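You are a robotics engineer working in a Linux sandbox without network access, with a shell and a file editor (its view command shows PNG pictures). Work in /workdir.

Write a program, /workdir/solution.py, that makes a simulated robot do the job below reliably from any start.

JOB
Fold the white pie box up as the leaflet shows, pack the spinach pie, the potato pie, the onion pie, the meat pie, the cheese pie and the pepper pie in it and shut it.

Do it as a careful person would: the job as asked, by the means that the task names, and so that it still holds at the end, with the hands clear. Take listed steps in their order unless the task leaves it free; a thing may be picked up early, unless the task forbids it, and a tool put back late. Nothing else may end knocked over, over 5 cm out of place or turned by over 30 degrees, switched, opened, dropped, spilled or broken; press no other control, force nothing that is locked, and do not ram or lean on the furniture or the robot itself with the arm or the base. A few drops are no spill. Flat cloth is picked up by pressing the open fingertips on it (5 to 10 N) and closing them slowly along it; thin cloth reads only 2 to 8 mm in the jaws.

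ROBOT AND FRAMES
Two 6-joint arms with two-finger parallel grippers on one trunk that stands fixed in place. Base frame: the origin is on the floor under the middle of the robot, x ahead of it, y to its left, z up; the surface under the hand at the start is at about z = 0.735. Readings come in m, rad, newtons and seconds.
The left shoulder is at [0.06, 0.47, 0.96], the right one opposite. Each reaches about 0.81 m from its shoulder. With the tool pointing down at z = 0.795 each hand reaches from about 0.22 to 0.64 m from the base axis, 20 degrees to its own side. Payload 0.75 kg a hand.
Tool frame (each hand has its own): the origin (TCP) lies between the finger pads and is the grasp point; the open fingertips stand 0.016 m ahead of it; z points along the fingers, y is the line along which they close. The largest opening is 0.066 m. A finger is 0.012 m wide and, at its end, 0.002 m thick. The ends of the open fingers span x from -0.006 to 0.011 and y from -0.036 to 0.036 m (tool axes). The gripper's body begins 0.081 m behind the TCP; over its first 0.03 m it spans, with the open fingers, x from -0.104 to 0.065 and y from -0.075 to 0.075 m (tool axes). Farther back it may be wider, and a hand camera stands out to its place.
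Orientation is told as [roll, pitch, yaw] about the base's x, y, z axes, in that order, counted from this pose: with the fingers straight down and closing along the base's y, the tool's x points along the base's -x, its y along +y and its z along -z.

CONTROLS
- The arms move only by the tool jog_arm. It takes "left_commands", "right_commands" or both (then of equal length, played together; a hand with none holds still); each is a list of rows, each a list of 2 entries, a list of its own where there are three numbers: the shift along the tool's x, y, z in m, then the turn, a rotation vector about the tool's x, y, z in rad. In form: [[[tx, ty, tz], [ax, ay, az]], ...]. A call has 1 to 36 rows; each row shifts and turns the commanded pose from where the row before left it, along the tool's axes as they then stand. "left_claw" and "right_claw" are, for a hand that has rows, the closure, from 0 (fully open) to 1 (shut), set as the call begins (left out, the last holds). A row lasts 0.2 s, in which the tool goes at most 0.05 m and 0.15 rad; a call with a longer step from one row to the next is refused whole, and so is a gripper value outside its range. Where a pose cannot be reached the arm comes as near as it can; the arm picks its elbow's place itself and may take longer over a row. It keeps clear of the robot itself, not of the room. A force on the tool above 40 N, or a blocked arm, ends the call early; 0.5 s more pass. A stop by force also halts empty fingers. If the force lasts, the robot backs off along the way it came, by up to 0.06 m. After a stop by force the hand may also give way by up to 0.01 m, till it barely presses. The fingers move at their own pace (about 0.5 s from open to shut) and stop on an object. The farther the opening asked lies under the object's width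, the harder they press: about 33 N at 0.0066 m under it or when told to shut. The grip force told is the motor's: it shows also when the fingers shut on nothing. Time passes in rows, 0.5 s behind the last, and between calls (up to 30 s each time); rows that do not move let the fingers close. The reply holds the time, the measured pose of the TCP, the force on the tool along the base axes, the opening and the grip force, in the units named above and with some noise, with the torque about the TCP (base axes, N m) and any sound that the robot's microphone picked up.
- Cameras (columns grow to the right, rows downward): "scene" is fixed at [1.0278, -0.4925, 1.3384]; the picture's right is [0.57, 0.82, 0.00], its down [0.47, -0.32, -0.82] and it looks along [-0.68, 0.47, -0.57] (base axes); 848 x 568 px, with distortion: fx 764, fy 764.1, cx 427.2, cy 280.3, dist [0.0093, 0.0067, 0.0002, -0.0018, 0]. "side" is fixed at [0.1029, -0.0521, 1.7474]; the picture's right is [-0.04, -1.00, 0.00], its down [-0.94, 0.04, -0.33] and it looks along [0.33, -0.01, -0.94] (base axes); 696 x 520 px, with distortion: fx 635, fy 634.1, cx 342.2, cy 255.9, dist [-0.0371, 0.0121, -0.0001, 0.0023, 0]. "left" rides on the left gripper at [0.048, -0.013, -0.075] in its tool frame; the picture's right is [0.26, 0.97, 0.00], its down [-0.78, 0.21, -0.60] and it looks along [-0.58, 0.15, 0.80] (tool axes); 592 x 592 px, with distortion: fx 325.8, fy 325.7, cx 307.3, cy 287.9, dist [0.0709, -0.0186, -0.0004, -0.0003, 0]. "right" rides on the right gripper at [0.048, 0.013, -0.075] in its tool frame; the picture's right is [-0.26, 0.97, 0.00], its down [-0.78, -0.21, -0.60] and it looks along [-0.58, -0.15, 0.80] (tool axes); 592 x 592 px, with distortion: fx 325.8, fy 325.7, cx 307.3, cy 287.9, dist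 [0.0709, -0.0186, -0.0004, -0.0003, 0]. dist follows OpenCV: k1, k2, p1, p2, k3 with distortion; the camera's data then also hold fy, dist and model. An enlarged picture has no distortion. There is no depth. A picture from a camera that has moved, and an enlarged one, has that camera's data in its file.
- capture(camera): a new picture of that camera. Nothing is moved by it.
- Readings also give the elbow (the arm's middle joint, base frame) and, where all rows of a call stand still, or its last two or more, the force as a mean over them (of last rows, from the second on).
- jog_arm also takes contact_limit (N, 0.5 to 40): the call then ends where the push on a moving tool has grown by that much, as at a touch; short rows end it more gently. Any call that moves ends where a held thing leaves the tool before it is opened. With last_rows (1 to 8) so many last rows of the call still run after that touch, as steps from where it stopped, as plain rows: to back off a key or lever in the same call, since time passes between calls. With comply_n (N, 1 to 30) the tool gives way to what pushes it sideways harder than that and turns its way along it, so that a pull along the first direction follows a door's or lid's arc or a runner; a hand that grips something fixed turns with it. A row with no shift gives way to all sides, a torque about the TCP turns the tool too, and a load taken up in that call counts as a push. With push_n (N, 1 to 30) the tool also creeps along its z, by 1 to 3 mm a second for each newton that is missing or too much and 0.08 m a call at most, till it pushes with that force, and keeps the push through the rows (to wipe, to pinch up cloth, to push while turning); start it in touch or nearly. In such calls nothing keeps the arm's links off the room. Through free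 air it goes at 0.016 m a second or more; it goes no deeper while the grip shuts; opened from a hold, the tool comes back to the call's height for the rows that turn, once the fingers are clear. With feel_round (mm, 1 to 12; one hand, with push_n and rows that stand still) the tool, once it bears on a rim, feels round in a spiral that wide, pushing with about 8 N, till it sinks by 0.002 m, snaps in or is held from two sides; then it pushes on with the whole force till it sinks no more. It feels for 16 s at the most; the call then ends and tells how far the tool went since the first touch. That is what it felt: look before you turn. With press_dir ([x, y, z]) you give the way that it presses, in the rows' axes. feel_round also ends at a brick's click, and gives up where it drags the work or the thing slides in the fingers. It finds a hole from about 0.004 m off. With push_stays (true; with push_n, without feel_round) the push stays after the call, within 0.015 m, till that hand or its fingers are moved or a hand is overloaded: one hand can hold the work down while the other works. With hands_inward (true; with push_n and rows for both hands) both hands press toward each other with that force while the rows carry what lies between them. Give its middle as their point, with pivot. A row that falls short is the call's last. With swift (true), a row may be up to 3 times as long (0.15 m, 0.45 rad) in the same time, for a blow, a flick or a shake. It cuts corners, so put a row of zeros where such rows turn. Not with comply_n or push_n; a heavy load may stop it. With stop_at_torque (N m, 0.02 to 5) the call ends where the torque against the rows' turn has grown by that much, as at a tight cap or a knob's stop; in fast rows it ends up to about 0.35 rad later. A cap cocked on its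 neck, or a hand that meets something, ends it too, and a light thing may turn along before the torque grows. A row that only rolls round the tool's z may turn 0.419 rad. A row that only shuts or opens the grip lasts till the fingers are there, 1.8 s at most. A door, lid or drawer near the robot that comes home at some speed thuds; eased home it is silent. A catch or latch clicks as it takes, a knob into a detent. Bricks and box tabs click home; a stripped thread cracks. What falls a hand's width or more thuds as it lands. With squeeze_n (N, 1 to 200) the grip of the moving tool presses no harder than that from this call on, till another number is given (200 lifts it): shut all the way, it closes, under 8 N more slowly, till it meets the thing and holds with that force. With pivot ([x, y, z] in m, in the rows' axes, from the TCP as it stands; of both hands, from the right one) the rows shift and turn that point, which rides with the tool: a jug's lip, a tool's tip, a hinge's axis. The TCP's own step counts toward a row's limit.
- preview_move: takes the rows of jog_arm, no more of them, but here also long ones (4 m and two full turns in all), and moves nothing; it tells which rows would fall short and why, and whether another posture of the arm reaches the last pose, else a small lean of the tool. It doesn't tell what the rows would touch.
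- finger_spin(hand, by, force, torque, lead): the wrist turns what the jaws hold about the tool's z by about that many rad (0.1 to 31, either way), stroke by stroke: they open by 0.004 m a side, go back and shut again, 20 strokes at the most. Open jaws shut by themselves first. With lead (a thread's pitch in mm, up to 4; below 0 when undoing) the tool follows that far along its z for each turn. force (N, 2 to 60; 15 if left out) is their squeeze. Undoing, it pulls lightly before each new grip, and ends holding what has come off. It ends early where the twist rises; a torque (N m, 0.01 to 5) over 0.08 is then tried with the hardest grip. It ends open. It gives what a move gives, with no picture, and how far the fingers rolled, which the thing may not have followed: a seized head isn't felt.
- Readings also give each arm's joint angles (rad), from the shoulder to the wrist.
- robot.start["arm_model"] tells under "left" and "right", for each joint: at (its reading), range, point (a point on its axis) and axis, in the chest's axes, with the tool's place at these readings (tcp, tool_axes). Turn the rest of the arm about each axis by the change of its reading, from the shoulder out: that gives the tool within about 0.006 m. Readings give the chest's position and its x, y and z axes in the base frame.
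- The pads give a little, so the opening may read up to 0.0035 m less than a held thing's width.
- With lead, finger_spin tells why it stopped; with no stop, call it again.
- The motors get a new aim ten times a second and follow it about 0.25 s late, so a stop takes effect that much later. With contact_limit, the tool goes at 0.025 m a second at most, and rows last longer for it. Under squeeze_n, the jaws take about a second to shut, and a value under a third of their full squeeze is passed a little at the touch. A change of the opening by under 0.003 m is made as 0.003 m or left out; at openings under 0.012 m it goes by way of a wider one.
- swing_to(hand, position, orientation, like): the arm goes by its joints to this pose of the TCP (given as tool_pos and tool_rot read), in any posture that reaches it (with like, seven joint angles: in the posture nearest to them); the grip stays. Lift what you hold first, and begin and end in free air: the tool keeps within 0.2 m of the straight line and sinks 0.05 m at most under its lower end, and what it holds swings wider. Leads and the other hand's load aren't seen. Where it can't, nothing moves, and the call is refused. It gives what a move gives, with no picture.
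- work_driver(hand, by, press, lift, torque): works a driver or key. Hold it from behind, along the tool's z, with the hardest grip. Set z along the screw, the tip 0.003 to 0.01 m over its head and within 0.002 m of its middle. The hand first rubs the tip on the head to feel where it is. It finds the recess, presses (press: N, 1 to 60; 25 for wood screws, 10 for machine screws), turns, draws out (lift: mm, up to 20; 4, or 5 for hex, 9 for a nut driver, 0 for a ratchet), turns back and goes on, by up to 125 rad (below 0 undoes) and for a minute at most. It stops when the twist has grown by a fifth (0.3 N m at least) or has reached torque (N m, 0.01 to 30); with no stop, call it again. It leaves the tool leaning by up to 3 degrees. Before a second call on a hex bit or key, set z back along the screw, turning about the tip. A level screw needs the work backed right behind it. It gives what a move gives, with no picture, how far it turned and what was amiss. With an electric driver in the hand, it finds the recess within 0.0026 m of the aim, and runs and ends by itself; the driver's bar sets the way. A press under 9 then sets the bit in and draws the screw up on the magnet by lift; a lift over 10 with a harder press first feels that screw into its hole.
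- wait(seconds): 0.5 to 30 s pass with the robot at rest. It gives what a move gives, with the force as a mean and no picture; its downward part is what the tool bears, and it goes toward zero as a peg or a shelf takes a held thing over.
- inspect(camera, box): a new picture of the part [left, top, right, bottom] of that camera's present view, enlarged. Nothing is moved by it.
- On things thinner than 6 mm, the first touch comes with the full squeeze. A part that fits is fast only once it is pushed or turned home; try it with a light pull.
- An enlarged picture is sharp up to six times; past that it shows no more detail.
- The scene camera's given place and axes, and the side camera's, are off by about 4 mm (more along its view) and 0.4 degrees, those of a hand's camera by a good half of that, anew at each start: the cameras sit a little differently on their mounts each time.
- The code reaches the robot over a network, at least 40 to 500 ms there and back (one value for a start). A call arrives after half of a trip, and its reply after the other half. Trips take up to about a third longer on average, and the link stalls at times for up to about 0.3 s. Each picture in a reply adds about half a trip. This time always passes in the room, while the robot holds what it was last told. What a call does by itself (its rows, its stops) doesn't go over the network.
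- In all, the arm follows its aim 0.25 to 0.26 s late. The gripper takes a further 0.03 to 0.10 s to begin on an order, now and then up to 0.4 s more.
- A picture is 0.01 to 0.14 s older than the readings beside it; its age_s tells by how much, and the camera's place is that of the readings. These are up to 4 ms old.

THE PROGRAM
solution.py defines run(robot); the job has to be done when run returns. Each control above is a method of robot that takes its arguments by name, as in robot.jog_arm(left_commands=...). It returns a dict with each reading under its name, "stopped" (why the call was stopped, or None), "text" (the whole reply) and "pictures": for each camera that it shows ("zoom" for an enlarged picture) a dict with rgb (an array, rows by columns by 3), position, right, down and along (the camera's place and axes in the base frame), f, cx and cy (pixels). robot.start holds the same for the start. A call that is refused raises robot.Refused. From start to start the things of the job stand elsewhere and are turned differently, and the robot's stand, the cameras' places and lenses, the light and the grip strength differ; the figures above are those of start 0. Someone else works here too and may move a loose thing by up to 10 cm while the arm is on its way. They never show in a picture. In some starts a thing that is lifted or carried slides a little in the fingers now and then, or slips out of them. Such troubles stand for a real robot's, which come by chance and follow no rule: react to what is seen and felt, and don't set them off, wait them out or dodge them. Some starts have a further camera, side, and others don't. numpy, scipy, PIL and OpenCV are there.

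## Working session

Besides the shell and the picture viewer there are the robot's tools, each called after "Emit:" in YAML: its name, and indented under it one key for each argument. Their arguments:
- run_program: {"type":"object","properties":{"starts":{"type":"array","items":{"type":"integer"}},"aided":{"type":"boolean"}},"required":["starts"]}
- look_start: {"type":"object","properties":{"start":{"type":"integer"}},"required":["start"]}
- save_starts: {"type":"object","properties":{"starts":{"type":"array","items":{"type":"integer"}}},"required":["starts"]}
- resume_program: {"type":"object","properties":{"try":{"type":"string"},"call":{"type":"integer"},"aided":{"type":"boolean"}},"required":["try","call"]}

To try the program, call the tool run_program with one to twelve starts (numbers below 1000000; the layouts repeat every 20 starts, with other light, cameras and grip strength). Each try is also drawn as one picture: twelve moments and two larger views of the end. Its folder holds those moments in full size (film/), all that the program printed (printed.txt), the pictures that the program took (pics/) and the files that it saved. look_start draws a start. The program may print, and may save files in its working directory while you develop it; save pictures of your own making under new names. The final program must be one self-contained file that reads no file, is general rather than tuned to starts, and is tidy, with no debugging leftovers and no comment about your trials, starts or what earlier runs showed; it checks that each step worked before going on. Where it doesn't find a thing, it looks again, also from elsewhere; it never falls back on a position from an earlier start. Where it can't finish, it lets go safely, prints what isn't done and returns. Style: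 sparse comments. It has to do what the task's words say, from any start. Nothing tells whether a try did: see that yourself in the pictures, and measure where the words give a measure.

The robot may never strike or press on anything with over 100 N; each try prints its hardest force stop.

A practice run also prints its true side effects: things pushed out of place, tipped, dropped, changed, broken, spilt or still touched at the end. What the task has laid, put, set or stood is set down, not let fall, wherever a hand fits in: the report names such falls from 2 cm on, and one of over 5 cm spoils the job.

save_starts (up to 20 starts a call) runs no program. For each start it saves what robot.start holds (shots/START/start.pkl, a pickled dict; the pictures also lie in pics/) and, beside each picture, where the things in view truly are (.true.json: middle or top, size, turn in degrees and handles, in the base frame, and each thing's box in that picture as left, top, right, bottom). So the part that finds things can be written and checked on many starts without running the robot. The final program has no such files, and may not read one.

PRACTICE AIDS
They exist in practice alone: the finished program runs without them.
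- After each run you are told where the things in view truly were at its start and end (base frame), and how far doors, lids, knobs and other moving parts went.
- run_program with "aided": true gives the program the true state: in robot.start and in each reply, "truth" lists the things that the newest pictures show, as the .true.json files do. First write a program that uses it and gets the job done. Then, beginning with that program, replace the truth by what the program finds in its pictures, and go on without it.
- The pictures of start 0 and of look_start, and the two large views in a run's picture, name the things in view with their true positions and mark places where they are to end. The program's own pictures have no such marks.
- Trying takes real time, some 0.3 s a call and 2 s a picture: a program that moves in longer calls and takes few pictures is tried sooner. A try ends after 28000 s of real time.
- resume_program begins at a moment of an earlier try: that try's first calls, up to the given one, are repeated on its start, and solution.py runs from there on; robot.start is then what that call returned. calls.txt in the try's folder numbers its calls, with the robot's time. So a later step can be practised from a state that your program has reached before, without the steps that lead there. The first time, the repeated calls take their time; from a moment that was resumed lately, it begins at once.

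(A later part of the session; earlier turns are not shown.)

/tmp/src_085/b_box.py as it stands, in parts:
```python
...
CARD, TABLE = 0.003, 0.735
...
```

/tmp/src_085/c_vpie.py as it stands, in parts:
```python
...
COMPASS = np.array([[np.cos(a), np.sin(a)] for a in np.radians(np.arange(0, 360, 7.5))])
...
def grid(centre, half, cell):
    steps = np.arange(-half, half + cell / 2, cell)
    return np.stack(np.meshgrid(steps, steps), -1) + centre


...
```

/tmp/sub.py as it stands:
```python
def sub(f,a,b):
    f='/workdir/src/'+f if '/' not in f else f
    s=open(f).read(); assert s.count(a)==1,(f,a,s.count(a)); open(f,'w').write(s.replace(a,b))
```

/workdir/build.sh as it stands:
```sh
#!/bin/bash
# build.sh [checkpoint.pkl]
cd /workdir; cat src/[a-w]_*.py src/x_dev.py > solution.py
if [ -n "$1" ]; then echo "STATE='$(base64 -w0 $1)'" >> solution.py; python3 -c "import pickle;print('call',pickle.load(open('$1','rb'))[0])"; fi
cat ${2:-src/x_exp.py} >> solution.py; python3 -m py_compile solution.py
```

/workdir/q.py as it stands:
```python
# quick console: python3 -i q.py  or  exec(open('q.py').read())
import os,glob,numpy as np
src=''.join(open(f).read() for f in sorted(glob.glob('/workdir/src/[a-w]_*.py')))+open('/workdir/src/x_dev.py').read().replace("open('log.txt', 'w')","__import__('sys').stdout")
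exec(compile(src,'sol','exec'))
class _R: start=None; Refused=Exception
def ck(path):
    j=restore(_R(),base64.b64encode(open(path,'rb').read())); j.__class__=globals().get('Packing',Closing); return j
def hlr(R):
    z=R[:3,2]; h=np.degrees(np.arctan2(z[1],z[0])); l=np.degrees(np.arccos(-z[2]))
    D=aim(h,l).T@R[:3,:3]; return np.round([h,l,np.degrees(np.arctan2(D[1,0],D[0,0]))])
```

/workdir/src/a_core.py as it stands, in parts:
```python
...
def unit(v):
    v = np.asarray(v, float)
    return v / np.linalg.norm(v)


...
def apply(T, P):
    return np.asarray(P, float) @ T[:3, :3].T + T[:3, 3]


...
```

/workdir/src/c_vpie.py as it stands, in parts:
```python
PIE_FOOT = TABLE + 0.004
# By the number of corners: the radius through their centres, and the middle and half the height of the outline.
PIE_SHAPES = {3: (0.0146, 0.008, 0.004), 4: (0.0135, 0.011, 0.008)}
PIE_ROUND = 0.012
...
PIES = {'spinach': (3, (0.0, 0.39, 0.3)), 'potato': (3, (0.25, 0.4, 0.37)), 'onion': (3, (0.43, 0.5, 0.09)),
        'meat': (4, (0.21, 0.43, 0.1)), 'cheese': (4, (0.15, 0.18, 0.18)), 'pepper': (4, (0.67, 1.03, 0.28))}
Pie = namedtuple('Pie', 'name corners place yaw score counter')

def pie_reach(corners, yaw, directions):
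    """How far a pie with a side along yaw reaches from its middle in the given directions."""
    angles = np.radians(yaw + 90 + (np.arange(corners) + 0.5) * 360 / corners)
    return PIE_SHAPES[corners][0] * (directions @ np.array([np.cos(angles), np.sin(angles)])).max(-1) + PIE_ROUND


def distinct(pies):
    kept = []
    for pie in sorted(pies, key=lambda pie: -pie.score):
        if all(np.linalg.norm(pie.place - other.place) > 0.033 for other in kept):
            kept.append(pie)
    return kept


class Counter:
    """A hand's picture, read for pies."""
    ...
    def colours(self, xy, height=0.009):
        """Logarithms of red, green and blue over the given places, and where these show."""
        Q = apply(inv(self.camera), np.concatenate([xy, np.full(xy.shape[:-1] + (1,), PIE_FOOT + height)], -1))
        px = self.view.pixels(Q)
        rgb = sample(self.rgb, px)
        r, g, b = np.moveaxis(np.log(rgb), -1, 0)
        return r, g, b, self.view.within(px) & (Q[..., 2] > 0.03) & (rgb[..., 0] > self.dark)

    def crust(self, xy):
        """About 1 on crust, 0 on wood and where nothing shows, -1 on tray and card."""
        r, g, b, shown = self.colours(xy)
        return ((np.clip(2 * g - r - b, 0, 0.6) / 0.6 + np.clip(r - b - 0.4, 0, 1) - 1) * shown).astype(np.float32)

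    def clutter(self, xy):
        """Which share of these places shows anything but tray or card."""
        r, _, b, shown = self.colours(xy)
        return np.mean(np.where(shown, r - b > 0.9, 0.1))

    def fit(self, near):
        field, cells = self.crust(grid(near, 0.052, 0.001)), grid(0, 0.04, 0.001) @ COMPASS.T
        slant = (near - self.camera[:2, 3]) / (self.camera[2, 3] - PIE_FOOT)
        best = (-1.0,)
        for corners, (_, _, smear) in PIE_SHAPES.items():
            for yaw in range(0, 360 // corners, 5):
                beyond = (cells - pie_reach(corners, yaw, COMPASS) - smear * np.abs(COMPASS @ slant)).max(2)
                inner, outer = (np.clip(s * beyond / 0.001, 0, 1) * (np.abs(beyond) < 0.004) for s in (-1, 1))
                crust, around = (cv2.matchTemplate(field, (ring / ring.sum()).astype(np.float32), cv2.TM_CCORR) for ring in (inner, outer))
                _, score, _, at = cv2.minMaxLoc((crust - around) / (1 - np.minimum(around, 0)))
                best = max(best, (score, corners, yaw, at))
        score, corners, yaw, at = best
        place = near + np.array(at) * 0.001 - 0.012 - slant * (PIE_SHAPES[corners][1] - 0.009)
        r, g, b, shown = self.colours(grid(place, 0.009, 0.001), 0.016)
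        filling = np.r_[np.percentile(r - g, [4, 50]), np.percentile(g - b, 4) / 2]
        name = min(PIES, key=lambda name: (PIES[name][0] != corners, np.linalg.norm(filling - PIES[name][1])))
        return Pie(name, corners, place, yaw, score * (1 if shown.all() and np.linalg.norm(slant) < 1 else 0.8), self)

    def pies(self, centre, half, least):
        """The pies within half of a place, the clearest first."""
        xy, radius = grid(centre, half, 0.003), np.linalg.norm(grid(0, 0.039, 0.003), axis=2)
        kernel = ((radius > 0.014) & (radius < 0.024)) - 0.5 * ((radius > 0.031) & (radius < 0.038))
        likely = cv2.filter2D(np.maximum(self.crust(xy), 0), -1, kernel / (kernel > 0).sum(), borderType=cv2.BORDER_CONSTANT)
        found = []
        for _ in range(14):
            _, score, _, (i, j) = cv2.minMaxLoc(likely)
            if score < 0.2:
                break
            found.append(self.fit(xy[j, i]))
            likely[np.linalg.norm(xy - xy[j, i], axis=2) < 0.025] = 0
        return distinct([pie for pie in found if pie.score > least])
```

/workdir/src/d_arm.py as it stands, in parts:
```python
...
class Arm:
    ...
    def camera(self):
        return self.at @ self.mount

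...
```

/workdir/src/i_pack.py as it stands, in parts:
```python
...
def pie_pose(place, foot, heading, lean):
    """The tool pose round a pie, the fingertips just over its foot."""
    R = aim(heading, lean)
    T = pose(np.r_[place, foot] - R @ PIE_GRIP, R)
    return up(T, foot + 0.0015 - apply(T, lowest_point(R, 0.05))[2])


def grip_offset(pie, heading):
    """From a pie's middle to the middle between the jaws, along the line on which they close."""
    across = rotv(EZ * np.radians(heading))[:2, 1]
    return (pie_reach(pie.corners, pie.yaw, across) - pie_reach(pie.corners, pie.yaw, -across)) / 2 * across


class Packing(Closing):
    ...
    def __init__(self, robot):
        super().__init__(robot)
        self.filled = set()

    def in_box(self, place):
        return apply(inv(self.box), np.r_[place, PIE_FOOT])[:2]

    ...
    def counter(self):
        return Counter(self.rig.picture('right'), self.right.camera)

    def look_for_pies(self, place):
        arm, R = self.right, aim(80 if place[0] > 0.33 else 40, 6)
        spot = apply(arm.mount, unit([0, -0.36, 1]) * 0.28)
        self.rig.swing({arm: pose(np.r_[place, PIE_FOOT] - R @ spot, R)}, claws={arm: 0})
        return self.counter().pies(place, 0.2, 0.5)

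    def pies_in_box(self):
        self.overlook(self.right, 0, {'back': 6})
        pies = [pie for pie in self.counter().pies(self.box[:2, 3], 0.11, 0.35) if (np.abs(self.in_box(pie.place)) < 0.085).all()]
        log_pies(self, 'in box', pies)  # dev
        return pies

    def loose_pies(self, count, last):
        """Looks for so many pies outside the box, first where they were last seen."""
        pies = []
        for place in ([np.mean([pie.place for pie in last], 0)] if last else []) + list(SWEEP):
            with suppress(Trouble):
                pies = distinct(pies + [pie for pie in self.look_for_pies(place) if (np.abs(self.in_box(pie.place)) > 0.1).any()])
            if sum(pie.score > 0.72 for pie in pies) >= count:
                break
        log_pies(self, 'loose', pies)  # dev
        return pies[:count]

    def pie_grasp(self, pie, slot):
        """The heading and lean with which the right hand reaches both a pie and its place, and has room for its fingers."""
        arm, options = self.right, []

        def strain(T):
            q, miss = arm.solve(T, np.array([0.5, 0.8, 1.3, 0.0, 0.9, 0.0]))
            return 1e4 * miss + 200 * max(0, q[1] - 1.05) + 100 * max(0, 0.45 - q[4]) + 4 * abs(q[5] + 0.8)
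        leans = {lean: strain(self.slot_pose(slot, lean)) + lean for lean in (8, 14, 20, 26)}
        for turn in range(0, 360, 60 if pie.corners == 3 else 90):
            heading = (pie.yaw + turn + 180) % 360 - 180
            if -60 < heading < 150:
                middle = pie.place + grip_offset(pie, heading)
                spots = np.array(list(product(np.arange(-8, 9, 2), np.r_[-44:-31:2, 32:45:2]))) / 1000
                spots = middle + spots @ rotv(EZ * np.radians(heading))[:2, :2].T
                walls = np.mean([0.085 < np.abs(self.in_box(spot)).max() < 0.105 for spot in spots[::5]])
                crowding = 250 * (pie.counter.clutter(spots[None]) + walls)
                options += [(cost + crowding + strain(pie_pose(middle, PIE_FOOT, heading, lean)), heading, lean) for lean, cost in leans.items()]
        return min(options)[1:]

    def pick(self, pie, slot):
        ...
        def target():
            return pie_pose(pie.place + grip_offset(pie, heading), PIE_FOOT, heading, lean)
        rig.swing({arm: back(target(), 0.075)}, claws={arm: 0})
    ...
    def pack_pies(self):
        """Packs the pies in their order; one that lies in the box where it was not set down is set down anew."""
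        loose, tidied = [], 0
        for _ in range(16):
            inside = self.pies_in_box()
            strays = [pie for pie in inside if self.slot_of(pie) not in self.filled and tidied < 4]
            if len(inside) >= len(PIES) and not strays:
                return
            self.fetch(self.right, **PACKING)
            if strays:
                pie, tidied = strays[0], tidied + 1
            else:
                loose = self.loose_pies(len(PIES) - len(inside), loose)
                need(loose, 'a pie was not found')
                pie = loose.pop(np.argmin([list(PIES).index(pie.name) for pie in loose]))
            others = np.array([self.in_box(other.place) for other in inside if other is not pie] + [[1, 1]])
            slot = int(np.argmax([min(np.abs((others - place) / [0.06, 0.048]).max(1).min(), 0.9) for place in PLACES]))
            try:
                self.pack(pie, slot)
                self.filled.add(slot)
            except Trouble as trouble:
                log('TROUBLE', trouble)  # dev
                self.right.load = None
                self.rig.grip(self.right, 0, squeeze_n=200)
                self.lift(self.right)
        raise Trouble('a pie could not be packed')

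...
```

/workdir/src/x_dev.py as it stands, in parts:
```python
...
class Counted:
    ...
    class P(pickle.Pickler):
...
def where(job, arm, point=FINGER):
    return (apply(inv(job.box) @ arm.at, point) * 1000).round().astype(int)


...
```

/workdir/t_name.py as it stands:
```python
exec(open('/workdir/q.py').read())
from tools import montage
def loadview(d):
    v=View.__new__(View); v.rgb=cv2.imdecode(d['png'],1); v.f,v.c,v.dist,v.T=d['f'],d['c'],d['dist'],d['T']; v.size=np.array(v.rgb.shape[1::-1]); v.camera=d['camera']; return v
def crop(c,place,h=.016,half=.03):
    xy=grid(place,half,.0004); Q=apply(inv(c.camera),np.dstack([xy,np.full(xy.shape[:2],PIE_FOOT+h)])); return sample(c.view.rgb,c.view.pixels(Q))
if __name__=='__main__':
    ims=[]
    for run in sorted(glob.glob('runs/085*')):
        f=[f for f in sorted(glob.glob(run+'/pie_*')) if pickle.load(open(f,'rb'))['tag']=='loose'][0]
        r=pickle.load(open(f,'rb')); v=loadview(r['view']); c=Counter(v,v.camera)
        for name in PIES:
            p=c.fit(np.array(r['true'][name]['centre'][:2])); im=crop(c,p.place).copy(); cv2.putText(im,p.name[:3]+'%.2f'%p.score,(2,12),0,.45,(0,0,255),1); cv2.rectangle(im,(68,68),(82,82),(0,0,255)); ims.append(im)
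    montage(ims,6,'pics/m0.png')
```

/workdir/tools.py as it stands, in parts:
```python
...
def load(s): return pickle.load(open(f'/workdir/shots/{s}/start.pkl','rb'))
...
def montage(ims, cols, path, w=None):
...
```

View /tmp/m.png

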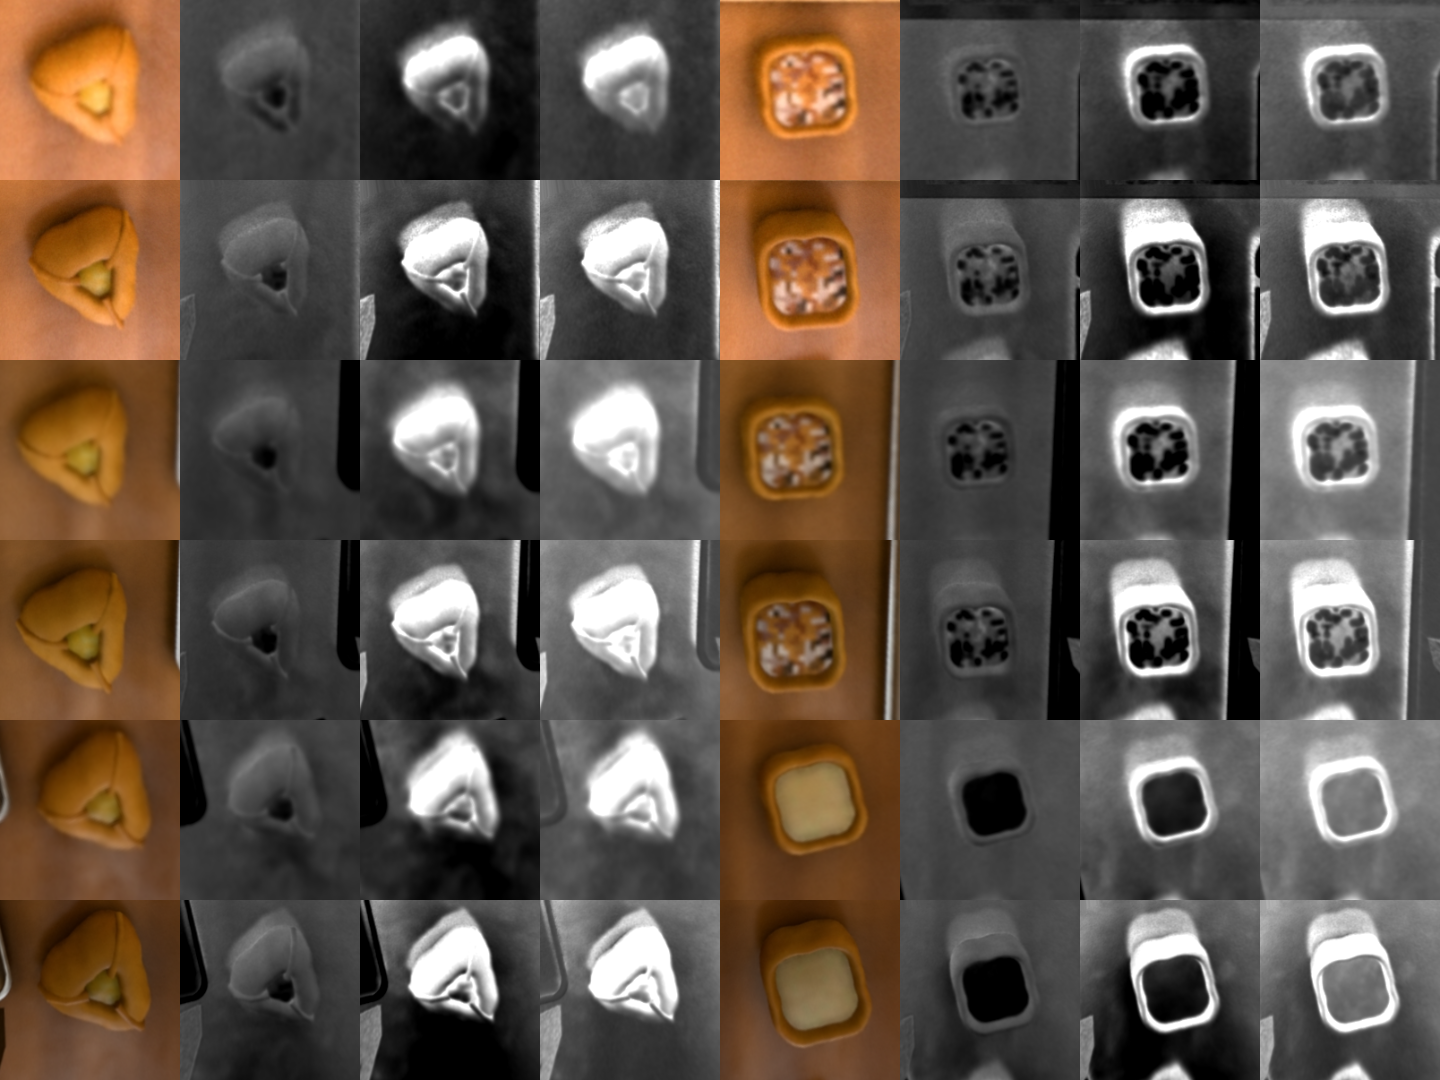

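```bash
cd /workdir && cp src/c_vpie.py /tmp/c_vpie_old.py && python3 - <<'E'
s=open('src/c_vpie.py').read()
a=s.index('    def crust(self')
s=s[:a]+'''    def clutter(self, xy):
        """Which share of these places shows anything but tray or card."""
        r, _, b, shown = self.colours(xy)
        return np.mean(np.where(shown, r - b > 0.9, 0.1))

    def outline(self, near, slant):
        """The shape, turn and place at which an outline best parts yellow crust from what lies round it."""
        _, g, b, shown = self.colours(grid(near, 0.052, 0.001))
        rim = shown & (np.abs(np.linalg.norm(grid(0, 0.052, 0.001), axis=2) - 0.038) < 0.007)
        grounds = np.percentile((g - b)[rim], [25, 65]) if rim.any() else [0]
        fields = [(np.clip((g - b - ground) / 0.2 - 1.2, -1, 1) * shown).astype(np.float32) for ground in grounds]
        best, cells = (-9.0,), grid(0, 0.04, 0.001) @ COMPASS.T
        for corners, (_, _, smear) in PIE_SHAPES.items():
            for yaw in range(0, 360 // corners, 5):
                beyond = (cells - pie_reach(corners, yaw, COMPASS) - smear * np.abs(COMPASS @ slant)).max(2)
                inner, outer = (np.clip(s * beyond / 0.001, 0, 1) * (np.abs(beyond) < 0.004) for s in (-1, 1))
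                kernel = (inner / inner.sum() - outer / outer.sum()).astype(np.float32) / 2
                for field in fields:
                    _, contrast, _, at = cv2.minMaxLoc(cv2.matchTemplate(field, kernel, cv2.TM_CCORR))
                    best = max(best, (contrast, corners, yaw, at))
        return *best[:3], near + np.array(best[3]) * 0.001 - 0.012

    def fit(self, near):
        slant = (near - self.camera[:2, 3]) / (self.camera[2, 3] - PIE_FOOT)
        contrast, corners, yaw, middle = self.outline(near, slant)
        _, height, smear = PIE_SHAPES[corners]
        place = middle - slant * (height - 0.009)
        reach = pie_reach(corners, yaw, COMPASS) + smear * np.abs(COMPASS @ slant)
        edge = (reach / np.maximum(COMPASS @ COMPASS.T, 1e-6)).min(1)
        _, g, b, rings = self.colours(middle + (edge + np.array([[-0.004], [-0.002], [0.003], [0.006]]))[..., None] * COMPASS)
        closed = np.where(rings.all(0), np.clip(((g - b)[:2].max(0) - (g - b)[2:].min(0)) / 0.2, 0, 1), 0.4).mean()
        _, g, b, _ = self.colours(grid(middle, 0.013, 0.001))
        mottled = np.ptp(np.percentile(g - b, [3, 97]))
        r, g, b, shown = self.colours(grid(place, 0.009, 0.001), 0.016)
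        filling = np.r_[np.percentile(r - g, [4, 50]), np.percentile(g - b, 4) / 2]
        name = min(PIES, key=lambda name: (PIES[name][0] != corners, np.linalg.norm(filling - PIES[name][1])))
        self.parts = contrast, closed, mottled, shown.mean(), np.linalg.norm(slant), rings.all(0).mean()  # dev
        score = contrast * closed * min(1, mottled / 0.3) * (1 if shown.all() and np.linalg.norm(slant) < 1 else 0.8)
        return Pie(name, corners, place, yaw, score, self)

    def pies(self, centre, half, least):
        """The pies within half of a place, the clearest first."""
        xy, radius = grid(centre, half, 0.003), np.linalg.norm(grid(0, 0.039, 0.003), axis=2)
        _, g, b, shown = self.colours(xy)

        def mean(ring):
            total, weight = (cv2.filter2D(image.astype(np.float32), -1, ring / ring.sum(), borderType=cv2.BORDER_CONSTANT)
                             for image in ((g - b) * shown, shown))
            return np.where(weight > 0.4, total / np.maximum(weight, 0.4), np.nan)
        likely = np.nan_to_num(mean((radius > 0.012) & (radius < 0.024)) - mean((radius > 0.031) & (radius < 0.038)))
        found = []
        for _ in range(14):
            _, score, _, (i, j) = cv2.minMaxLoc(likely)
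            if score < 0.1:
                break
            found.append(self.fit(xy[j, i]))
            self.allparts = {**getattr(self, 'allparts', {}), id(found[-1]): (score, *self.parts)}  # dev
            likely[np.linalg.norm(xy - xy[j, i], axis=2) < 0.025] = 0
        return distinct([pie for pie in found if pie.score > least])
'''
open('src/c_vpie.py','w').write(s)
E
./build.sh; cat > t_fp.py <<'E'
exec(open('/workdir/t_name.py').read().split("if __name__")[0])
import sys
from multiprocessing import Pool
def do(f):
    rows=[]
    r=pickle.load(open(f,'rb'))
    v=loadview(r['view']); c=Counter(v,v.camera)
    tag=r['tag'].split()[0]
    if tag=='loose':
        centre=apply(v.camera,unit([0,-0.36,1])*0.28)[:2]; pies=c.pies(centre,.2,.1)
    elif tag=='in':
        pies=c.pies(np.array([r['state']['x'],r['state']['y']]),.11,.1)
    else:
        n=int(f.split('pie_')[1][:4])
        m=re.search(r'^pies %d close.*?\([\d.]+ (-?\d+),(-?\d+)'%n,open(f.split('pie_')[0]+'log.txt').read(),re.M)
        pies=[c.fit(np.array([int(m[1]),int(m[2])])/1000)]; c.allparts={id(pies[0]):(0,*c.parts)}
    for p in pies:
        d={k:np.linalg.norm(t['centre'][:2]-p.place) for k,t in r['true'].items()}
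        k=min(d,key=d.get) if d else None
        true=k if k and d[k]<.02 else None
        wood=bool(true and r['true'][k]['centre'][2]<.7475 and '089' in f)
        rows.append(dict(f=f,tag=tag,true=true,wood=wood,name=p.name,score=p.score,place=p.place,yaw=p.yaw,err=p.place-r['true'][k]['centre'][:2] if true else None,
             parts=c.allparts[id(p)],im=crop(c,p.place,.009,.04)))
    missed=[(f,k) for k,t in r['true'].items() if tag=='in' and np.hypot(t['centre'][0]-r['state']['x'],t['centre'][1]-r['state']['y'])<.1 and k not in [x['true'] for x in rows]]
    if missed: print('MISSED',missed)
    return rows
fs=[]
for run in sorted(glob.glob('runs/08[569]*')):
    g=sorted(glob.glob(run+'/pie_*'))
    fs+=g[:22] if '086_start67' in run else g
with Pool(2) as P: rows=sum(P.map(do,fs),[])
pickle.dump(rows,open('/tmp/fp.pkl','wb'))
E
cat > t_fp2.py <<'E'
import pickle,numpy as np
np.set_printoptions(precision=2,suppress=True,linewidth=200)
R=pickle.load(open('/tmp/fp.pkl','rb'))
Q=[0,2,10,50,90,98,100]
for tag in ('loose','in','close'):
  for t,w in ((1,0),(1,1),(0,0)):
    S=[r for r in R if r['tag']==tag and bool(r['true'])==t and r['wood']==w]
    if S:
      print(tag,'true' if t else 'FALSE','wood'*w,len(S),'misnamed '+str([(r['f'][14:16],r['true'][:3],r['name'][:3],round(float(r['score']),2)) for r in S if r['true']!=r['name']]) if t else '')
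      print('    score',np.percentile([r['score'] for r in S],Q))
      for i,k in enumerate(('likely','contrast','closed','mottled')): print('   ',k,np.percentile([r['parts'][i] for r in S],Q))
E
time OMP_NUM_THREADS=1 python3 t_fp.py && python3 t_fp2.py
```

```text
loose true  504 misnamed [('44', 'spi', 'pot', 0.41), ('45', 'mea', 'oni', 0.15), ('45', 'mea', 'oni', 0.14), ('48', 'spi', 'pot', 0.16), ('51', 'pot', 'oni', 0.13), ('52', 'mea', 'oni', 0.17), ('52', 'mea', 'oni', 0.18), ('67', 'spi', 'pot', 0.18), ('44', 'spi', 'pot', 0.4), ('44', 'spi', 'pot', 0.4), ('51', 'pot', 'oni', 0.13), ('51', 'oni', 'pot', 0.13), ('51', 'oni', 'pot', 0.24), ('67', 'che', 'spi', 0.15), ('67', 'che', 'mea', 0.17)]
    score [0.13 0.16 0.32 0.8  0.91 0.93 0.96]
    likely [0.27 0.49 0.7  0.88 1.12 1.2  1.35]
    contrast [0.26 0.34 0.62 0.84 0.92 0.93 0.96]
    closed [0.56 0.61 0.81 1.   1.   1.   1.  ]
    mottled [0.09 0.1  0.19 0.82 1.62 1.81 1.93]
loose true wood 18 misnamed []
    score [0.12 0.13 0.17 0.58 0.67 0.7  0.71]
    likely [0.2  0.21 0.23 0.63 0.77 0.89 0.93]
    contrast [0.22 0.25 0.33 0.59 0.67 0.7  0.71]
    closed [0.65 0.66 0.67 0.99 1.   1.   1.  ]
    mottled [0.4  0.46 0.65 1.   1.33 1.35 1.35]
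loose FALSE  455 
    score [0.1  0.1  0.1  0.14 0.2  0.26 0.34]
    likely [0.15 0.2  0.24 0.35 0.51 0.87 1.19]
    contrast [0.2  0.22 0.24 0.27 0.33 0.37 0.47]
    closed [0.39 0.45 0.49 0.57 0.7  0.76 0.81]
    mottled [0.17 0.19 0.25 0.49 1.14 1.52 1.62]
in true  237 misnamed []
    score [0.52 0.63 0.69 0.78 0.87 0.9  0.91]
    likely [0.42 0.47 0.57 0.85 0.98 1.06 1.09]
    contrast [0.58 0.66 0.71 0.79 0.87 0.9  0.91]
    closed [0.87 0.9  0.96 1.   1.   1.   1.  ]
    mottled [0.26 0.37 0.55 0.92 1.4  1.75 1.88]
in FALSE  179 
    score [0.1  0.1  0.11 0.14 0.23 0.25 0.26]
    likely [0.11 0.19 0.24 0.35 0.47 0.56 0.58]
    contrast [0.18 0.23 0.24 0.28 0.37 0.4  0.41]
    closed [0.39 0.41 0.43 0.52 0.64 0.69 0.72]
    mottled [0.16 0.18 0.28 0.49 0.97 1.15 1.35]
close true  149 misnamed []
    score [0.3  0.33 0.44 0.75 0.91 0.93 0.94]
    likely [0. 0. 0. 0. 0. 0. 0.]
    contrast [0.68 0.69 0.73 0.87 0.92 0.94 0.95]
    closed [0.85 0.86 0.89 1.   1.   1.   1.  ]
    mottled [0.1  0.11 0.15 1.02 1.71 1.95 2.07]
close true wood 12 misnamed []
    score [0.6  0.6  0.6  0.66 0.7  0.71 0.71]
    likely [0. 0. 0. 0. 0. 0. 0.]
    contrast [0.6  0.61 0.63 0.67 0.7  0.71 0.71]
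    closed [0.95 0.95 0.96 1.   1.   1.   1.  ]
    mottled [0.78 0.81 0.95 1.11 1.28 1.29 1.29]
close FALSE  1 
    score [0.24 0.24 0.24 0.24 0.24 0.24 0.24]
    likely [0. 0. 0. 0. 0. 0. 0.]
    contrast [0.42 0.42 0.42 0.42 0.42 0.42 0.42]
    closed [0.7 0.7 0.7 0.7 0.7 0.7 0.7]
    mottled [1.57 1.57 1.57 1.57 1.57 1.57 1.57]
real	3m23.014s
user	6m26.091s
sys	0m0.809s
```

```bash
cd /workdir && python3 - <<'E'
exec(open('/tmp/sub.py').read())
sub('c_vpie.py','''        _, g, b, _ = self.colours(grid(middle, 0.013, 0.001))
        mottled = np.ptp(np.percentile(g - b, [3, 97]))
''','')
sub('c_vpie.py',"contrast, closed, mottled, shown","contrast, closed, 0, shown")
sub('c_vpie.py',"closed * min(1, mottled / 0.3) *","closed *")
import pickle,numpy as np,re,cv2
from tools import montage
np.set_printoptions(precision=1,suppress=True,linewidth=200)
R=pickle.load(open('/tmp/fp.pkl','rb'))
for run in sorted({r['f'][5:16] for r in R}):
    out=[]
    for tag,w in (('close',0),('loose',0),('close',1),('loose',1)):
        for tri in (1,0):
            S=np.array([r['err'] for r in R if r['f'][5:16]==run and r['tag']==tag and r['true'] and r['wood']==w and r['parts'][1]>.5 and (r['true'] in('spinach','potato','onion'))==tri])*1000
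            if len(S): out.append(f"{tag[0]}{'w'*w}{4-tri} {S.mean(0)}±{S.std(0)}")
    print(run,*out)
ims=[]
for r in [r for r in R if r['tag']=='close' and r['wood']]+[r for r in R if r['tag']=='close' and '67' in r['f'][14:16]][:4]:
    im=np.ascontiguousarray(r['im']).astype(np.uint8)
    import importlib
    cs=3 if r['name'] in('spinach','potato','onion') else 4
    a=np.radians(r['yaw']+90+(np.arange(cs)+.5)*360/cs)
    P=np.c_[np.cos(a),np.sin(a)]*(.0146 if cs==3 else .0135)
    m=np.zeros(im.shape[:2],np.uint8); cv2.fillPoly(m,[(P/.0004+100).astype(np.int32)],255); m=cv2.dilate(m,cv2.getStructuringElement(2,(61,61)))
    cv2.drawContours(im,cv2.findContours(m,0,1)[0],-1,(0,0,255),1); ims.append(im)
montage(ims,8,'/tmp/m.png')
E
```

```text
085_start41 c3 [ 8.7 -5.5]±[0.5 0.9] c4 [ 6.  -3.4]±[0.6 0.4] l3 [ 8.7 -6.8]±[0.5 0.8] l4 [ 5.5 -4.8]±[0.4 0.3]
085_start43 c3 [-0.3 -3.9]±[1.2 0.5] c4 [-4.6 -5.1]±[0.9 1. ] l3 [-2.1 -5.8]±[0.9 0.8] l4 [-6.1 -5.9]±[1.2 0.7]
085_start44 c3 [ 4.3 -3.5]±[0.5 0.7] c4 [ 2.3 -1.9]±[0.3 0.8] l3 [ 4.7 -4.7]±[0.4 0.3] l4 [ 1.7 -2.9]±[0.3 0.6]
085_start45 c3 [ 4.6 -0.4]±[0.6 1.1] c4 [ 1.4 -0.3]±[0.9 0.8] l3 [ 5.1 -1.5]±[0.6 0.9] l4 [ 0.7 -1. ]±[0.5 0.6]
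086_start46 c3 [ 6.3 -1.1]±[0.4 1.2] c4 [ 3.1 -1.4]±[0.3 0.9] l3 [ 6. -3.]±[0.3 0.3] l4 [ 2.8 -2.5]±[0.3 0.5]
086_start48 c3 [ 5.2 -4.1]±[0.1 1.1] c4 [ 1.5 -3.4]±[0.3 0.4] l3 [ 5.8 -4.7]±[0.4 0.3] l4 [ 1.8 -4.3]±[0.8 0.9]
086_start49 c3 [ 2.2 -7.2]±[0.9 0.7] c4 [-1.8 -4.4]±[0.5 0.9] l3 [ 0.7 -8.4]±[0.7 0.6] l4 [-2.4 -6.3]±[0.5 0.7]
086_start50 c3 [15.5  0.7]±[0.5 1.7] c4 [13.2  1.3]±[0.6 0.6] l3 [14.8 -1.3]±[0.4 0.2] l4 [12.1 -0.5]±[0.8 0.5]
086_start51 c3 [-2.4  1. ]±[0.8 1.6] c4 [-5.3 -0.1]±[1.2 1.1] l3 [-3.5 -2. ]±[0.9 0.4] l4 [-6.6 -1. ]±[0.7 0.6]
086_start52 c3 [3.8 4.9]±[0.7 2. ] c4 [1.8 5.1]±[1.1 0.5] l3 [3.4 3.5]±[0.7 1.5] l4 [0.9 4.3]±[0.6 0.8]
086_start56 c3 [5.5 1.2]±[0.5 1.9] c4 [3.4 2. ]±[0.4 0.6] l3 [5.6 0.4]±[0.4 0.5] l4 [3.  0.4]±[0.5 0.6]
086_start67 c3 [ 1.2 -2.1]±[0.  0.6] l3 [ 0.7 -3.4]±[0.5 1. ] l4 [-3.3 -2.8]±[0.7 0.5]
089_start44 c3 [ 4.8 -6.3]±[0.5 0. ] c4 [ 2.4 -3.9]±[0.  0.4] l3 [ 4.5 -7.4]±[0.7 1.1] l4 [ 1.6 -6. ]±[0.5 0.8] cw3 [  2.2 -14.4]±[0. 0.] cw4 [ 0.7 -8.6]±[0.1 0.4] lw3 [  0.7 -15.9]±[1.5 0.5] lw4 [-0.3 -7.3]±[0. 0.]
089_start51 c3 [-3.4  1.4]±[0.5 0.5] c4 [-6.8  1.7]±[0.4 0.4] l3 [-4.3 -2.2]±[0.8 0.7] l4 [-7.4 -1.1]±[0.5 0.6] cw3 [-6.8 -9.9]±[0.  0.5] cw4 [-9.3 -4.6]±[0.  0.4] lw3 [ -4.7 -11.3]±[1.8 1. ] lw4 [-10.  -4.]±[0.1 0.1]
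089_start67 c3 [ 1.1 -2.3]±[0. 1.] c4 [-2.8 -0.4]±[0.4 0.9] l3 [ 0.1 -3.8]±[0.4 0.9] l4 [-3.8 -2.9]±[0.6 0.4] cw3 [ -1.9 -11.5]±[0. 0.] cw4 [-3.8 -5. ]±[0.5 0.9] lw3 [ -0.4 -10.1]±[1.2 5.6] lw4 [-4.1 -5. ]±[0.4 0. ]
```

View /tmp/m.png

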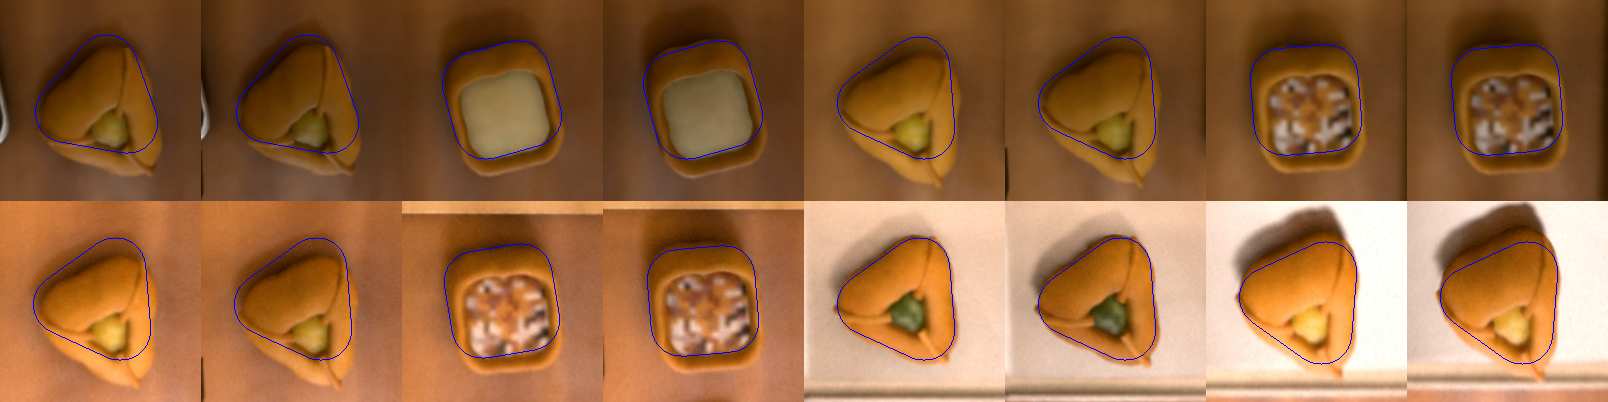

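```bash
cd /workdir && python3 - <<'E'
exec(open('/tmp/sub.py').read())
s=open('src/c_vpie.py').read()
a=s.index('    def fit(self'); b=s.index('    def pies(self')
s=s[:a]+'''    def fit(self, near):
        slant = (near - self.camera[:2, 3]) / (self.camera[2, 3] - PIE_FOOT)
        contrast, corners, yaw, middle = self.outline(near, slant)
        _, height, smear, mirrored = PIE_SHAPES[corners]
        reach = pie_reach(corners, yaw, COMPASS) + smear * np.abs(COMPASS @ slant)
        edge = (reach / np.maximum(COMPASS @ COMPASS.T, 1e-6)).min(1)
        r, g, b, shown = self.colours(middle + (edge + np.array([[-0.004], [-0.002], [0.003], [0.006]]))[..., None] * COMPASS)
        closed = np.where(shown.all(0), np.clip(((g - b)[:2].max(0) - (g - b)[2:].min(0)) / 0.2, 0, 1), 0.4).mean()
        on_wood = np.mean(((r - b > 0.8) & shown)[3]) > 0.6
        place = middle - slant * ((mirrored if on_wood else height) - 0.009)
        r, g, b, shown = self.colours(grid(place, 0.009, 0.001), 0.012 if on_wood else 0.016)
        filling = np.r_[np.percentile(r - g, [4, 50]), np.percentile(g - b, 4) / 2]
        name = min(PIES, key=lambda name: (PIES[name][0] != corners, np.linalg.norm(filling - PIES[name][1])))
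        score = contrast * closed * (1 if shown.all() and np.linalg.norm(slant) < 1 else 0.8)
        self.parts = contrast, closed, on_wood, shown.mean(), np.linalg.norm(slant)  # dev
        return Pie(name, corners, place, TABLE if on_wood else PIE_FOOT, yaw, score, self)

'''+s[b:]
open('src/c_vpie.py','w').write(s)
sub('c_vpie.py','''# By the number of corners: the radius through their centres, and the middle and half the height of the outline.
PIE_SHAPES = {3: (0.0146, 0.008, 0.004), 4: (0.0135, 0.011, 0.008)}''','''# By the number of corners: the radius through their centres, the middle and half the height of the outline,
# and its seeming middle on varnished wood, which mirrors the pie.
PIE_SHAPES = {3: (0.0146, 0.008, 0.004, -0.009), 4: (0.0135, 0.011, 0.008, 0.002)}''')
sub('c_vpie.py',"'name corners place yaw score counter'","'name corners place foot yaw score counter'")
sub('c_vpie.py',"for corners, (_, _, smear) in","for corners, (_, _, smear, _) in")
sub('i_pack.py',"self.filled = set()","self.filled, self.misses = set(), []")
sub('i_pack.py',"""        return self.counter().pies(place, 0.2, 0.5)
""","""        pies = [pie for pie in self.counter().pies(place, 0.2, 0.42) if (np.abs(self.in_box(pie.place)) > 0.1).any()]
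        return [pie._replace(score=pie.score * 0.6 ** sum(np.linalg.norm(pie.place - miss) < 0.02 for miss in self.misses))
                for pie in pies]
""")
sub('i_pack.py',"""    def look_for_pies(self, place):
""","""    def look_for_pies(self, place):
        \"\"\"The pies round a place outside the box; those that could not be picked up before count for less.\"\"\"
""")
sub('i_pack.py',"distinct(pies + [pie for pie in self.look_for_pies(place) if (np.abs(self.in_box(pie.place)) > 0.1).any()])","distinct(pies + self.look_for_pies(place))")
sub('i_pack.py',"pie.score > 0.72","pie.score > 0.65")
sub('i_pack.py',"0.11, 0.35)","0.11, 0.38)")
sub('i_pack.py',"strain(pie_pose(middle, PIE_FOOT,","strain(pie_pose(middle, pie.foot,")
sub('i_pack.py',"grip_offset(pie, heading), PIE_FOOT,","grip_offset(pie, heading), pie.foot,")
sub('i_pack.py',"""                self.right.load = None
                self.rig.grip""","""                self.misses.append(pie.place)
                self.right.load = None
                self.rig.grip""")
E
./build.sh; for r in 46 48 49 50 51 52 56; do echo $r $(grep -A2 'pressed' runs/086_start$r/log.txt | grep -o 'pressed.*\|off.*' | grep -o 'pressed\|off\|back=[0-9]*\|lid=[0-9]*\|lip=[0-9]*'); grep '^look' runs/086_start$r/log.txt | tail -2|cut -c1-150; done
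```

```text
46 pressed lid=91 lip=89 off lid=91 lip=88 pressed lid=95 lip=85 off lid=94 lip=86
look 598 l 722 0.89 CHG x=-1 y=0 yaw=-0 ERR x=3 y=-1 yaw=-0 side+=4 side-=4
look 610 r 978 0.86 CHG x=0 y=-0 yaw=0 ERR x=3 y=-2 yaw=-0
48 pressed lid=91 lip=89 off lid=91 lip=88 pressed lid=94 lip=85 off lid=95 lip=85
look 596 l 731 0.82 CHG x=1 y=1 yaw=0 ERR x=4 y=-3 yaw=-1 top=-7 side+=4
look 608 r 964 0.93 CHG x=-1 y=-2 yaw=-0 ERR x=3 y=-5 yaw=-1 top=-7
49 pressed lid=91 lip=89 off lid=94 lip=86
look 552 r 1193 0.92 CHG x=0 y=1 yaw=0 ERR x=-0 y=-6 yaw=-0 top=-7 inner=4
look 581 r 1205 0.91 CHG x=0 y=-1 yaw=0 side+=4 side-=4 ERR x=-1 y=-6 yaw=-1 top=-8 inner=4
50 pressed lip=89 lid=91 off lip=88 lid=91 pressed lip=85 lid=95 off lip=86 lid=94
look 629 l 872 0.87 CHG x=-0 y=2 yaw=0 ERR x=10 y=3 yaw=0 top=-5 inner=4 side+=6
look 641 r 1094 0.92 CHG x=-0 y=-2 yaw=-0 ERR x=10 y=-0 yaw=0 top=-5 inner=4
51 pressed lid=93 lip=88 off lid=94 lip=86
look 603 r 1679 0.96 CHG x=-1 y=1 yaw=-0 ERR x=-7 y=-2 yaw=-0 top=-10 inner=4
look 631 r 1099 0.93 CHG x=2 y=-2 yaw=-0 lid=4 ERR x=-6 y=-2 yaw=-0 top=-12 inner=5
52 pressed lid=91 lip=89 off lid=94 lip=86
look 560 r 1286 0.90 CHG x=-1 y=2 yaw=-0 ERR x=-4 y=3 yaw=1
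look 589 r 941 0.83 CHG x=3 y=-1 yaw=1 lid=4 side+=4 ERR x=-2 y=2 yaw=1
56 pressed lid=92 lip=88 off lid=92 lip=87
look 552 r 996 0.92 CHG x=2 y=1 yaw=0 ERR x=3 y=0 yaw=0
look 582 r 915 0.90 CHG x=-4 y=-0 yaw=-0 side+=7 side-=4 ERR x=1 y=-1 yaw=0
```

```bash
cd /workdir && for r in 46 48 49 50 51 52 56; do echo $r $(grep '^@.*down' runs/086_start$r/log.txt | head -1 | cut -d'|' -f2) '||' $(grep '^STATE' runs/086_start$r/log.txt | sed -n 5p | grep -o 'front=.* inner=[0-9]*'); done; sed -n 95,216p src/c_track.py
```

```text
46 x=389 y=-9 yaw=-1 side-=89 ear-=90 front=89 heel-=93 back=39 wing-=95 lid=2 heel+=93 side+=89 top=79 ear+=90 inner=100 lip=72 || front=91 top=80 inner=100
48 x=388 y=-1 yaw=-0 ear-=90 side-=89 front=89 top=80 inner=99 heel-=92 back=39 wing-=97 side+=89 heel+=95 ear+=90 lip=73 || front=90 top=80 inner=100
49 x=389 y=-6 yaw=-1 side-=90 front=89 ear-=90 heel-=93 back=39 heel+=95 side+=89 wing+=99 top=82 ear+=90 inner=97 lip=70 || front=91 top=80 inner=100
50 x=378 y=-9 yaw=-2 side-=90 ear-=90 heel-=94 back=39 lip=73 wing-=98 wing+=99 front=89 heel+=94 side+=89 top=82 ear+=90 inner=97 || front=90 top=80 inner=100
51 x=395 y=-10 yaw=-1 side-=91 ear-=90 inner=97 heel-=93 back=38 front=89 top=82 side+=89 wing-=96 ear+=90 heel+=94 lip=71 wing+=97 || front=90 top=80 inner=100
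52 x=393 y=-8 yaw=-1 side-=92 ear-=90 front=89 top=82 inner=97 heel-=93 back=39 side+=89 wing-=94 heel+=94 ear+=90 lip=65 wing+=97 || front=90 top=80 inner=100
56 x=390 y=-10 yaw=-1 ear-=90 side-=89 heel-=95 front=89 top=81 back=39 wing-=97 inner=98 side+=89 ear+=90 lip=71 heel+=94 wing+=100 || front=90 top=80 inner=100

def merit(drop, clear, blur):
    """How much each place of a profile speaks for an edge there or within blur pixels, and how much against."""
    strength = np.clip(drop / 0.2, 0, 1).astype(np.float32)
    if blur and len(strength):
        strength = cv2.blur(cv2.dilate(strength, np.ones((1, blur // 2 * 2 + 1))), (blur // 2 * 2 + 1, 1))
    return (strength - 0.5) * clear


def search_table(sights, state):
    """The state in which the box, slid and turned on the table, best fits the pictures."""
    moves = np.pad(grid(0, 0.13, 0.005).reshape(-1, 1, 2), ((0, 0), (0, 0), (0, 1)))
    edges, best = [sight.edges() for sight in sights], (-np.inf, state)
    for turn in range(-24, 25, 3):
        turned = {**state, 'yaw': state['yaw'] + turn}
        frames, score = placed(turned), np.zeros(len(moves))
        for sight, table in zip(sights, edges):
            index, _, n, weight = (part[::3] for part in sight.rims(frames))
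            px = sight.view.pixels(apply(inv(sight.camera), rim_points(frames, index) + moves))
            column, row = np.moveaxis(np.clip(np.rint(px).astype(int), 0, sight.view.size - 1), -1, 0)
            score += table[(n @ COMPASS[::4].T).argmax(1), row, column] @ weight
        if score.max() > best[0]:
            dx, dy, _ = moves[score.argmax(), 0]
            best = (score.max(), {**turned, 'x': state['x'] + dx, 'y': state['y'] + dy})
    return best[1]


class Match:
    """Fits the state of the box to its rims in several pictures; spread says how far each value may be off."""

    def __init__(self, sights, state, spread):
        self.sights, self.spread = [copy(sight) for sight in sights], spread
        self.prior = {key: state.get(key, 0.0) for key in (*POSE_KEYS, *FOLDS)}
        self.state = dict(self.prior)
        self.nudges = [np.zeros(6) for _ in sights]
        self.count = self.share = 0.0

    def linearised(self, keys):
        """For each picture its rims, and by how many pixels they move for one spread of each value."""
        frames = placed(self.state)
        steps = [0.01 if self.state[key] >= 0 else -0.01 for key in keys]
        moved = [placed({**self.state, key: self.state[key] + step * self.spread[key]}) for key, step in zip(keys, steps)]
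        for sight in self.sights:
            index, px, n, weight = sight.rims(frames)
            J = np.array([((sight.pixels(other, index) - px) * n).sum(1) / step for other, step in zip(moved, steps)])
            yield sight, index, px, n, weight, J.T

    def shift(self, keys, x):
        for key, value in zip(keys, x):
            self.state[key] += value * self.spread[key]

    def offsets(self, keys):
        return np.array([(self.state[key] - self.prior[key]) / self.spread[key] for key in keys])

    def search_pose(self, keys):
        rng = np.random.default_rng(0)
        for scale in (1.0, 0.5, 0.25):
            trials = np.vstack([np.zeros(len(keys)), rng.normal(0, scale, (1200, len(keys)))])
            score = -((trials + self.offsets(keys)) ** 2).sum(1)
            for sight, _, px, n, weight, J in self.linearised(keys):
                if len(px):
                    usual = scale * np.sqrt((J ** 2).sum(1).mean())
                    reach = int(min(3 * usual, 120)) + 4
                    table = merit(*sight.profiles(px, n, reach), int(usual / 3) + 3)
                    at = np.clip(np.rint(J @ trials.T).astype(int) + reach, 0, 2 * reach)
                    score += weight @ np.take_along_axis(table, at, 1)
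            self.shift(keys, trials[score.argmax()])

    def search_fold(self, name):
        among = np.flatnonzero(np.isin(RIM_PANEL, [list(PANELS).index(k) for k in carried_by(name)]))
        step = 1.5 if name in ('back', 'lid') else 3
        angles = self.prior[name] + np.arange(-2.5 * self.spread[name], 2.5 * self.spread[name] + 0.1, step)
        angles = angles[(angles > -15) & (angles < 130)]
        scores = []
        for angle in angles:
            frames, score = placed({**self.state, name: angle}), -0.5 * ((angle - self.prior[name]) / self.spread[name]) ** 2
            for sight in self.sights:
                _, px, n, weight = sight.rims(frames, among)
                score += weight @ merit(*sight.profiles(px, n, 4), 4)[:, 4]
            scores.append(score)
        self.state[name] = angles[np.argmax(scores)]

    def refine(self, reaches):
        keys = list(self.spread)
        size = len(keys) + 6 * len(self.sights)
        for reach in reaches:
            A, b, w, seen = [], [], [], []
            for k, (sight, index, px, n, weight, J) in enumerate(self.linearised(keys)):
                drop, clear = sight.profiles(px, n, reach + 1)
                at, height = edge_peaks(drop * (1 - 0.4 * np.abs(np.linspace(-1, 1, 2 * reach + 3))), np.arange(-reach - 1, reach + 2))
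                found, frames = height > 0.07, placed(self.state)
                rows = np.zeros((len(px), size))
                rows[:, :len(keys)] = J
                for i, e in enumerate(np.diag(sight.slack)):
                    rows[:, len(keys) + 6 * k + i] = ((sight.pixels(frames, index, 0.01 * e) - px) * n).sum(1) * 100
                A.append(rows[found]), b.append(at[found]), w.append((weight * np.minimum(height / 0.2, 1))[found])
                seen.append((weight * clear[:, reach + 1], found & (np.abs(at) < 2)))
            A, b, w = np.vstack(A), np.concatenate(b), np.concatenate(w) * 0.25
            start, x = np.concatenate([self.offsets(keys)] + self.nudges), np.zeros(size)
            for scale in (reach, reach / 2, reach / 3, reach / 4):
                W = w / (1 + ((A @ x - b) / max(scale, 0.8)) ** 2) ** 2
                x = np.linalg.solve(A.T @ (A * W[:, None]) + np.eye(size), A.T @ (W * b) - start)
            self.shift(keys, x)
            for sight, nudge, d in zip(self.sights, self.nudges, x[len(keys):].reshape(-1, 6)):
                nudge += d
                sight.camera = sight.camera @ pose(d[:3] * sight.slack[:3], rotv(d[3:] * sight.slack[3:]))
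        weight, found = (np.concatenate(part) for part in zip(*seen))
        self.count, self.share = weight.sum(), weight @ found / (weight.sum() + 10)

    def unless(self, other):
        """This match, unless clearly more of the other's rim points show in the pictures."""
        return other if other.share > self.share + 0.04 else self

    def fit(self):
        self.search_pose([key for key in POSE_KEYS if key in self.spread])
        loose = [name for name in FOLDS if self.spread.get(name, 0) > 5]
        if loose:
            self.refine((4,))
        for name in loose:
            self.search_fold(name)
        self.refine((7, 5, 4, 3))
        return self
```

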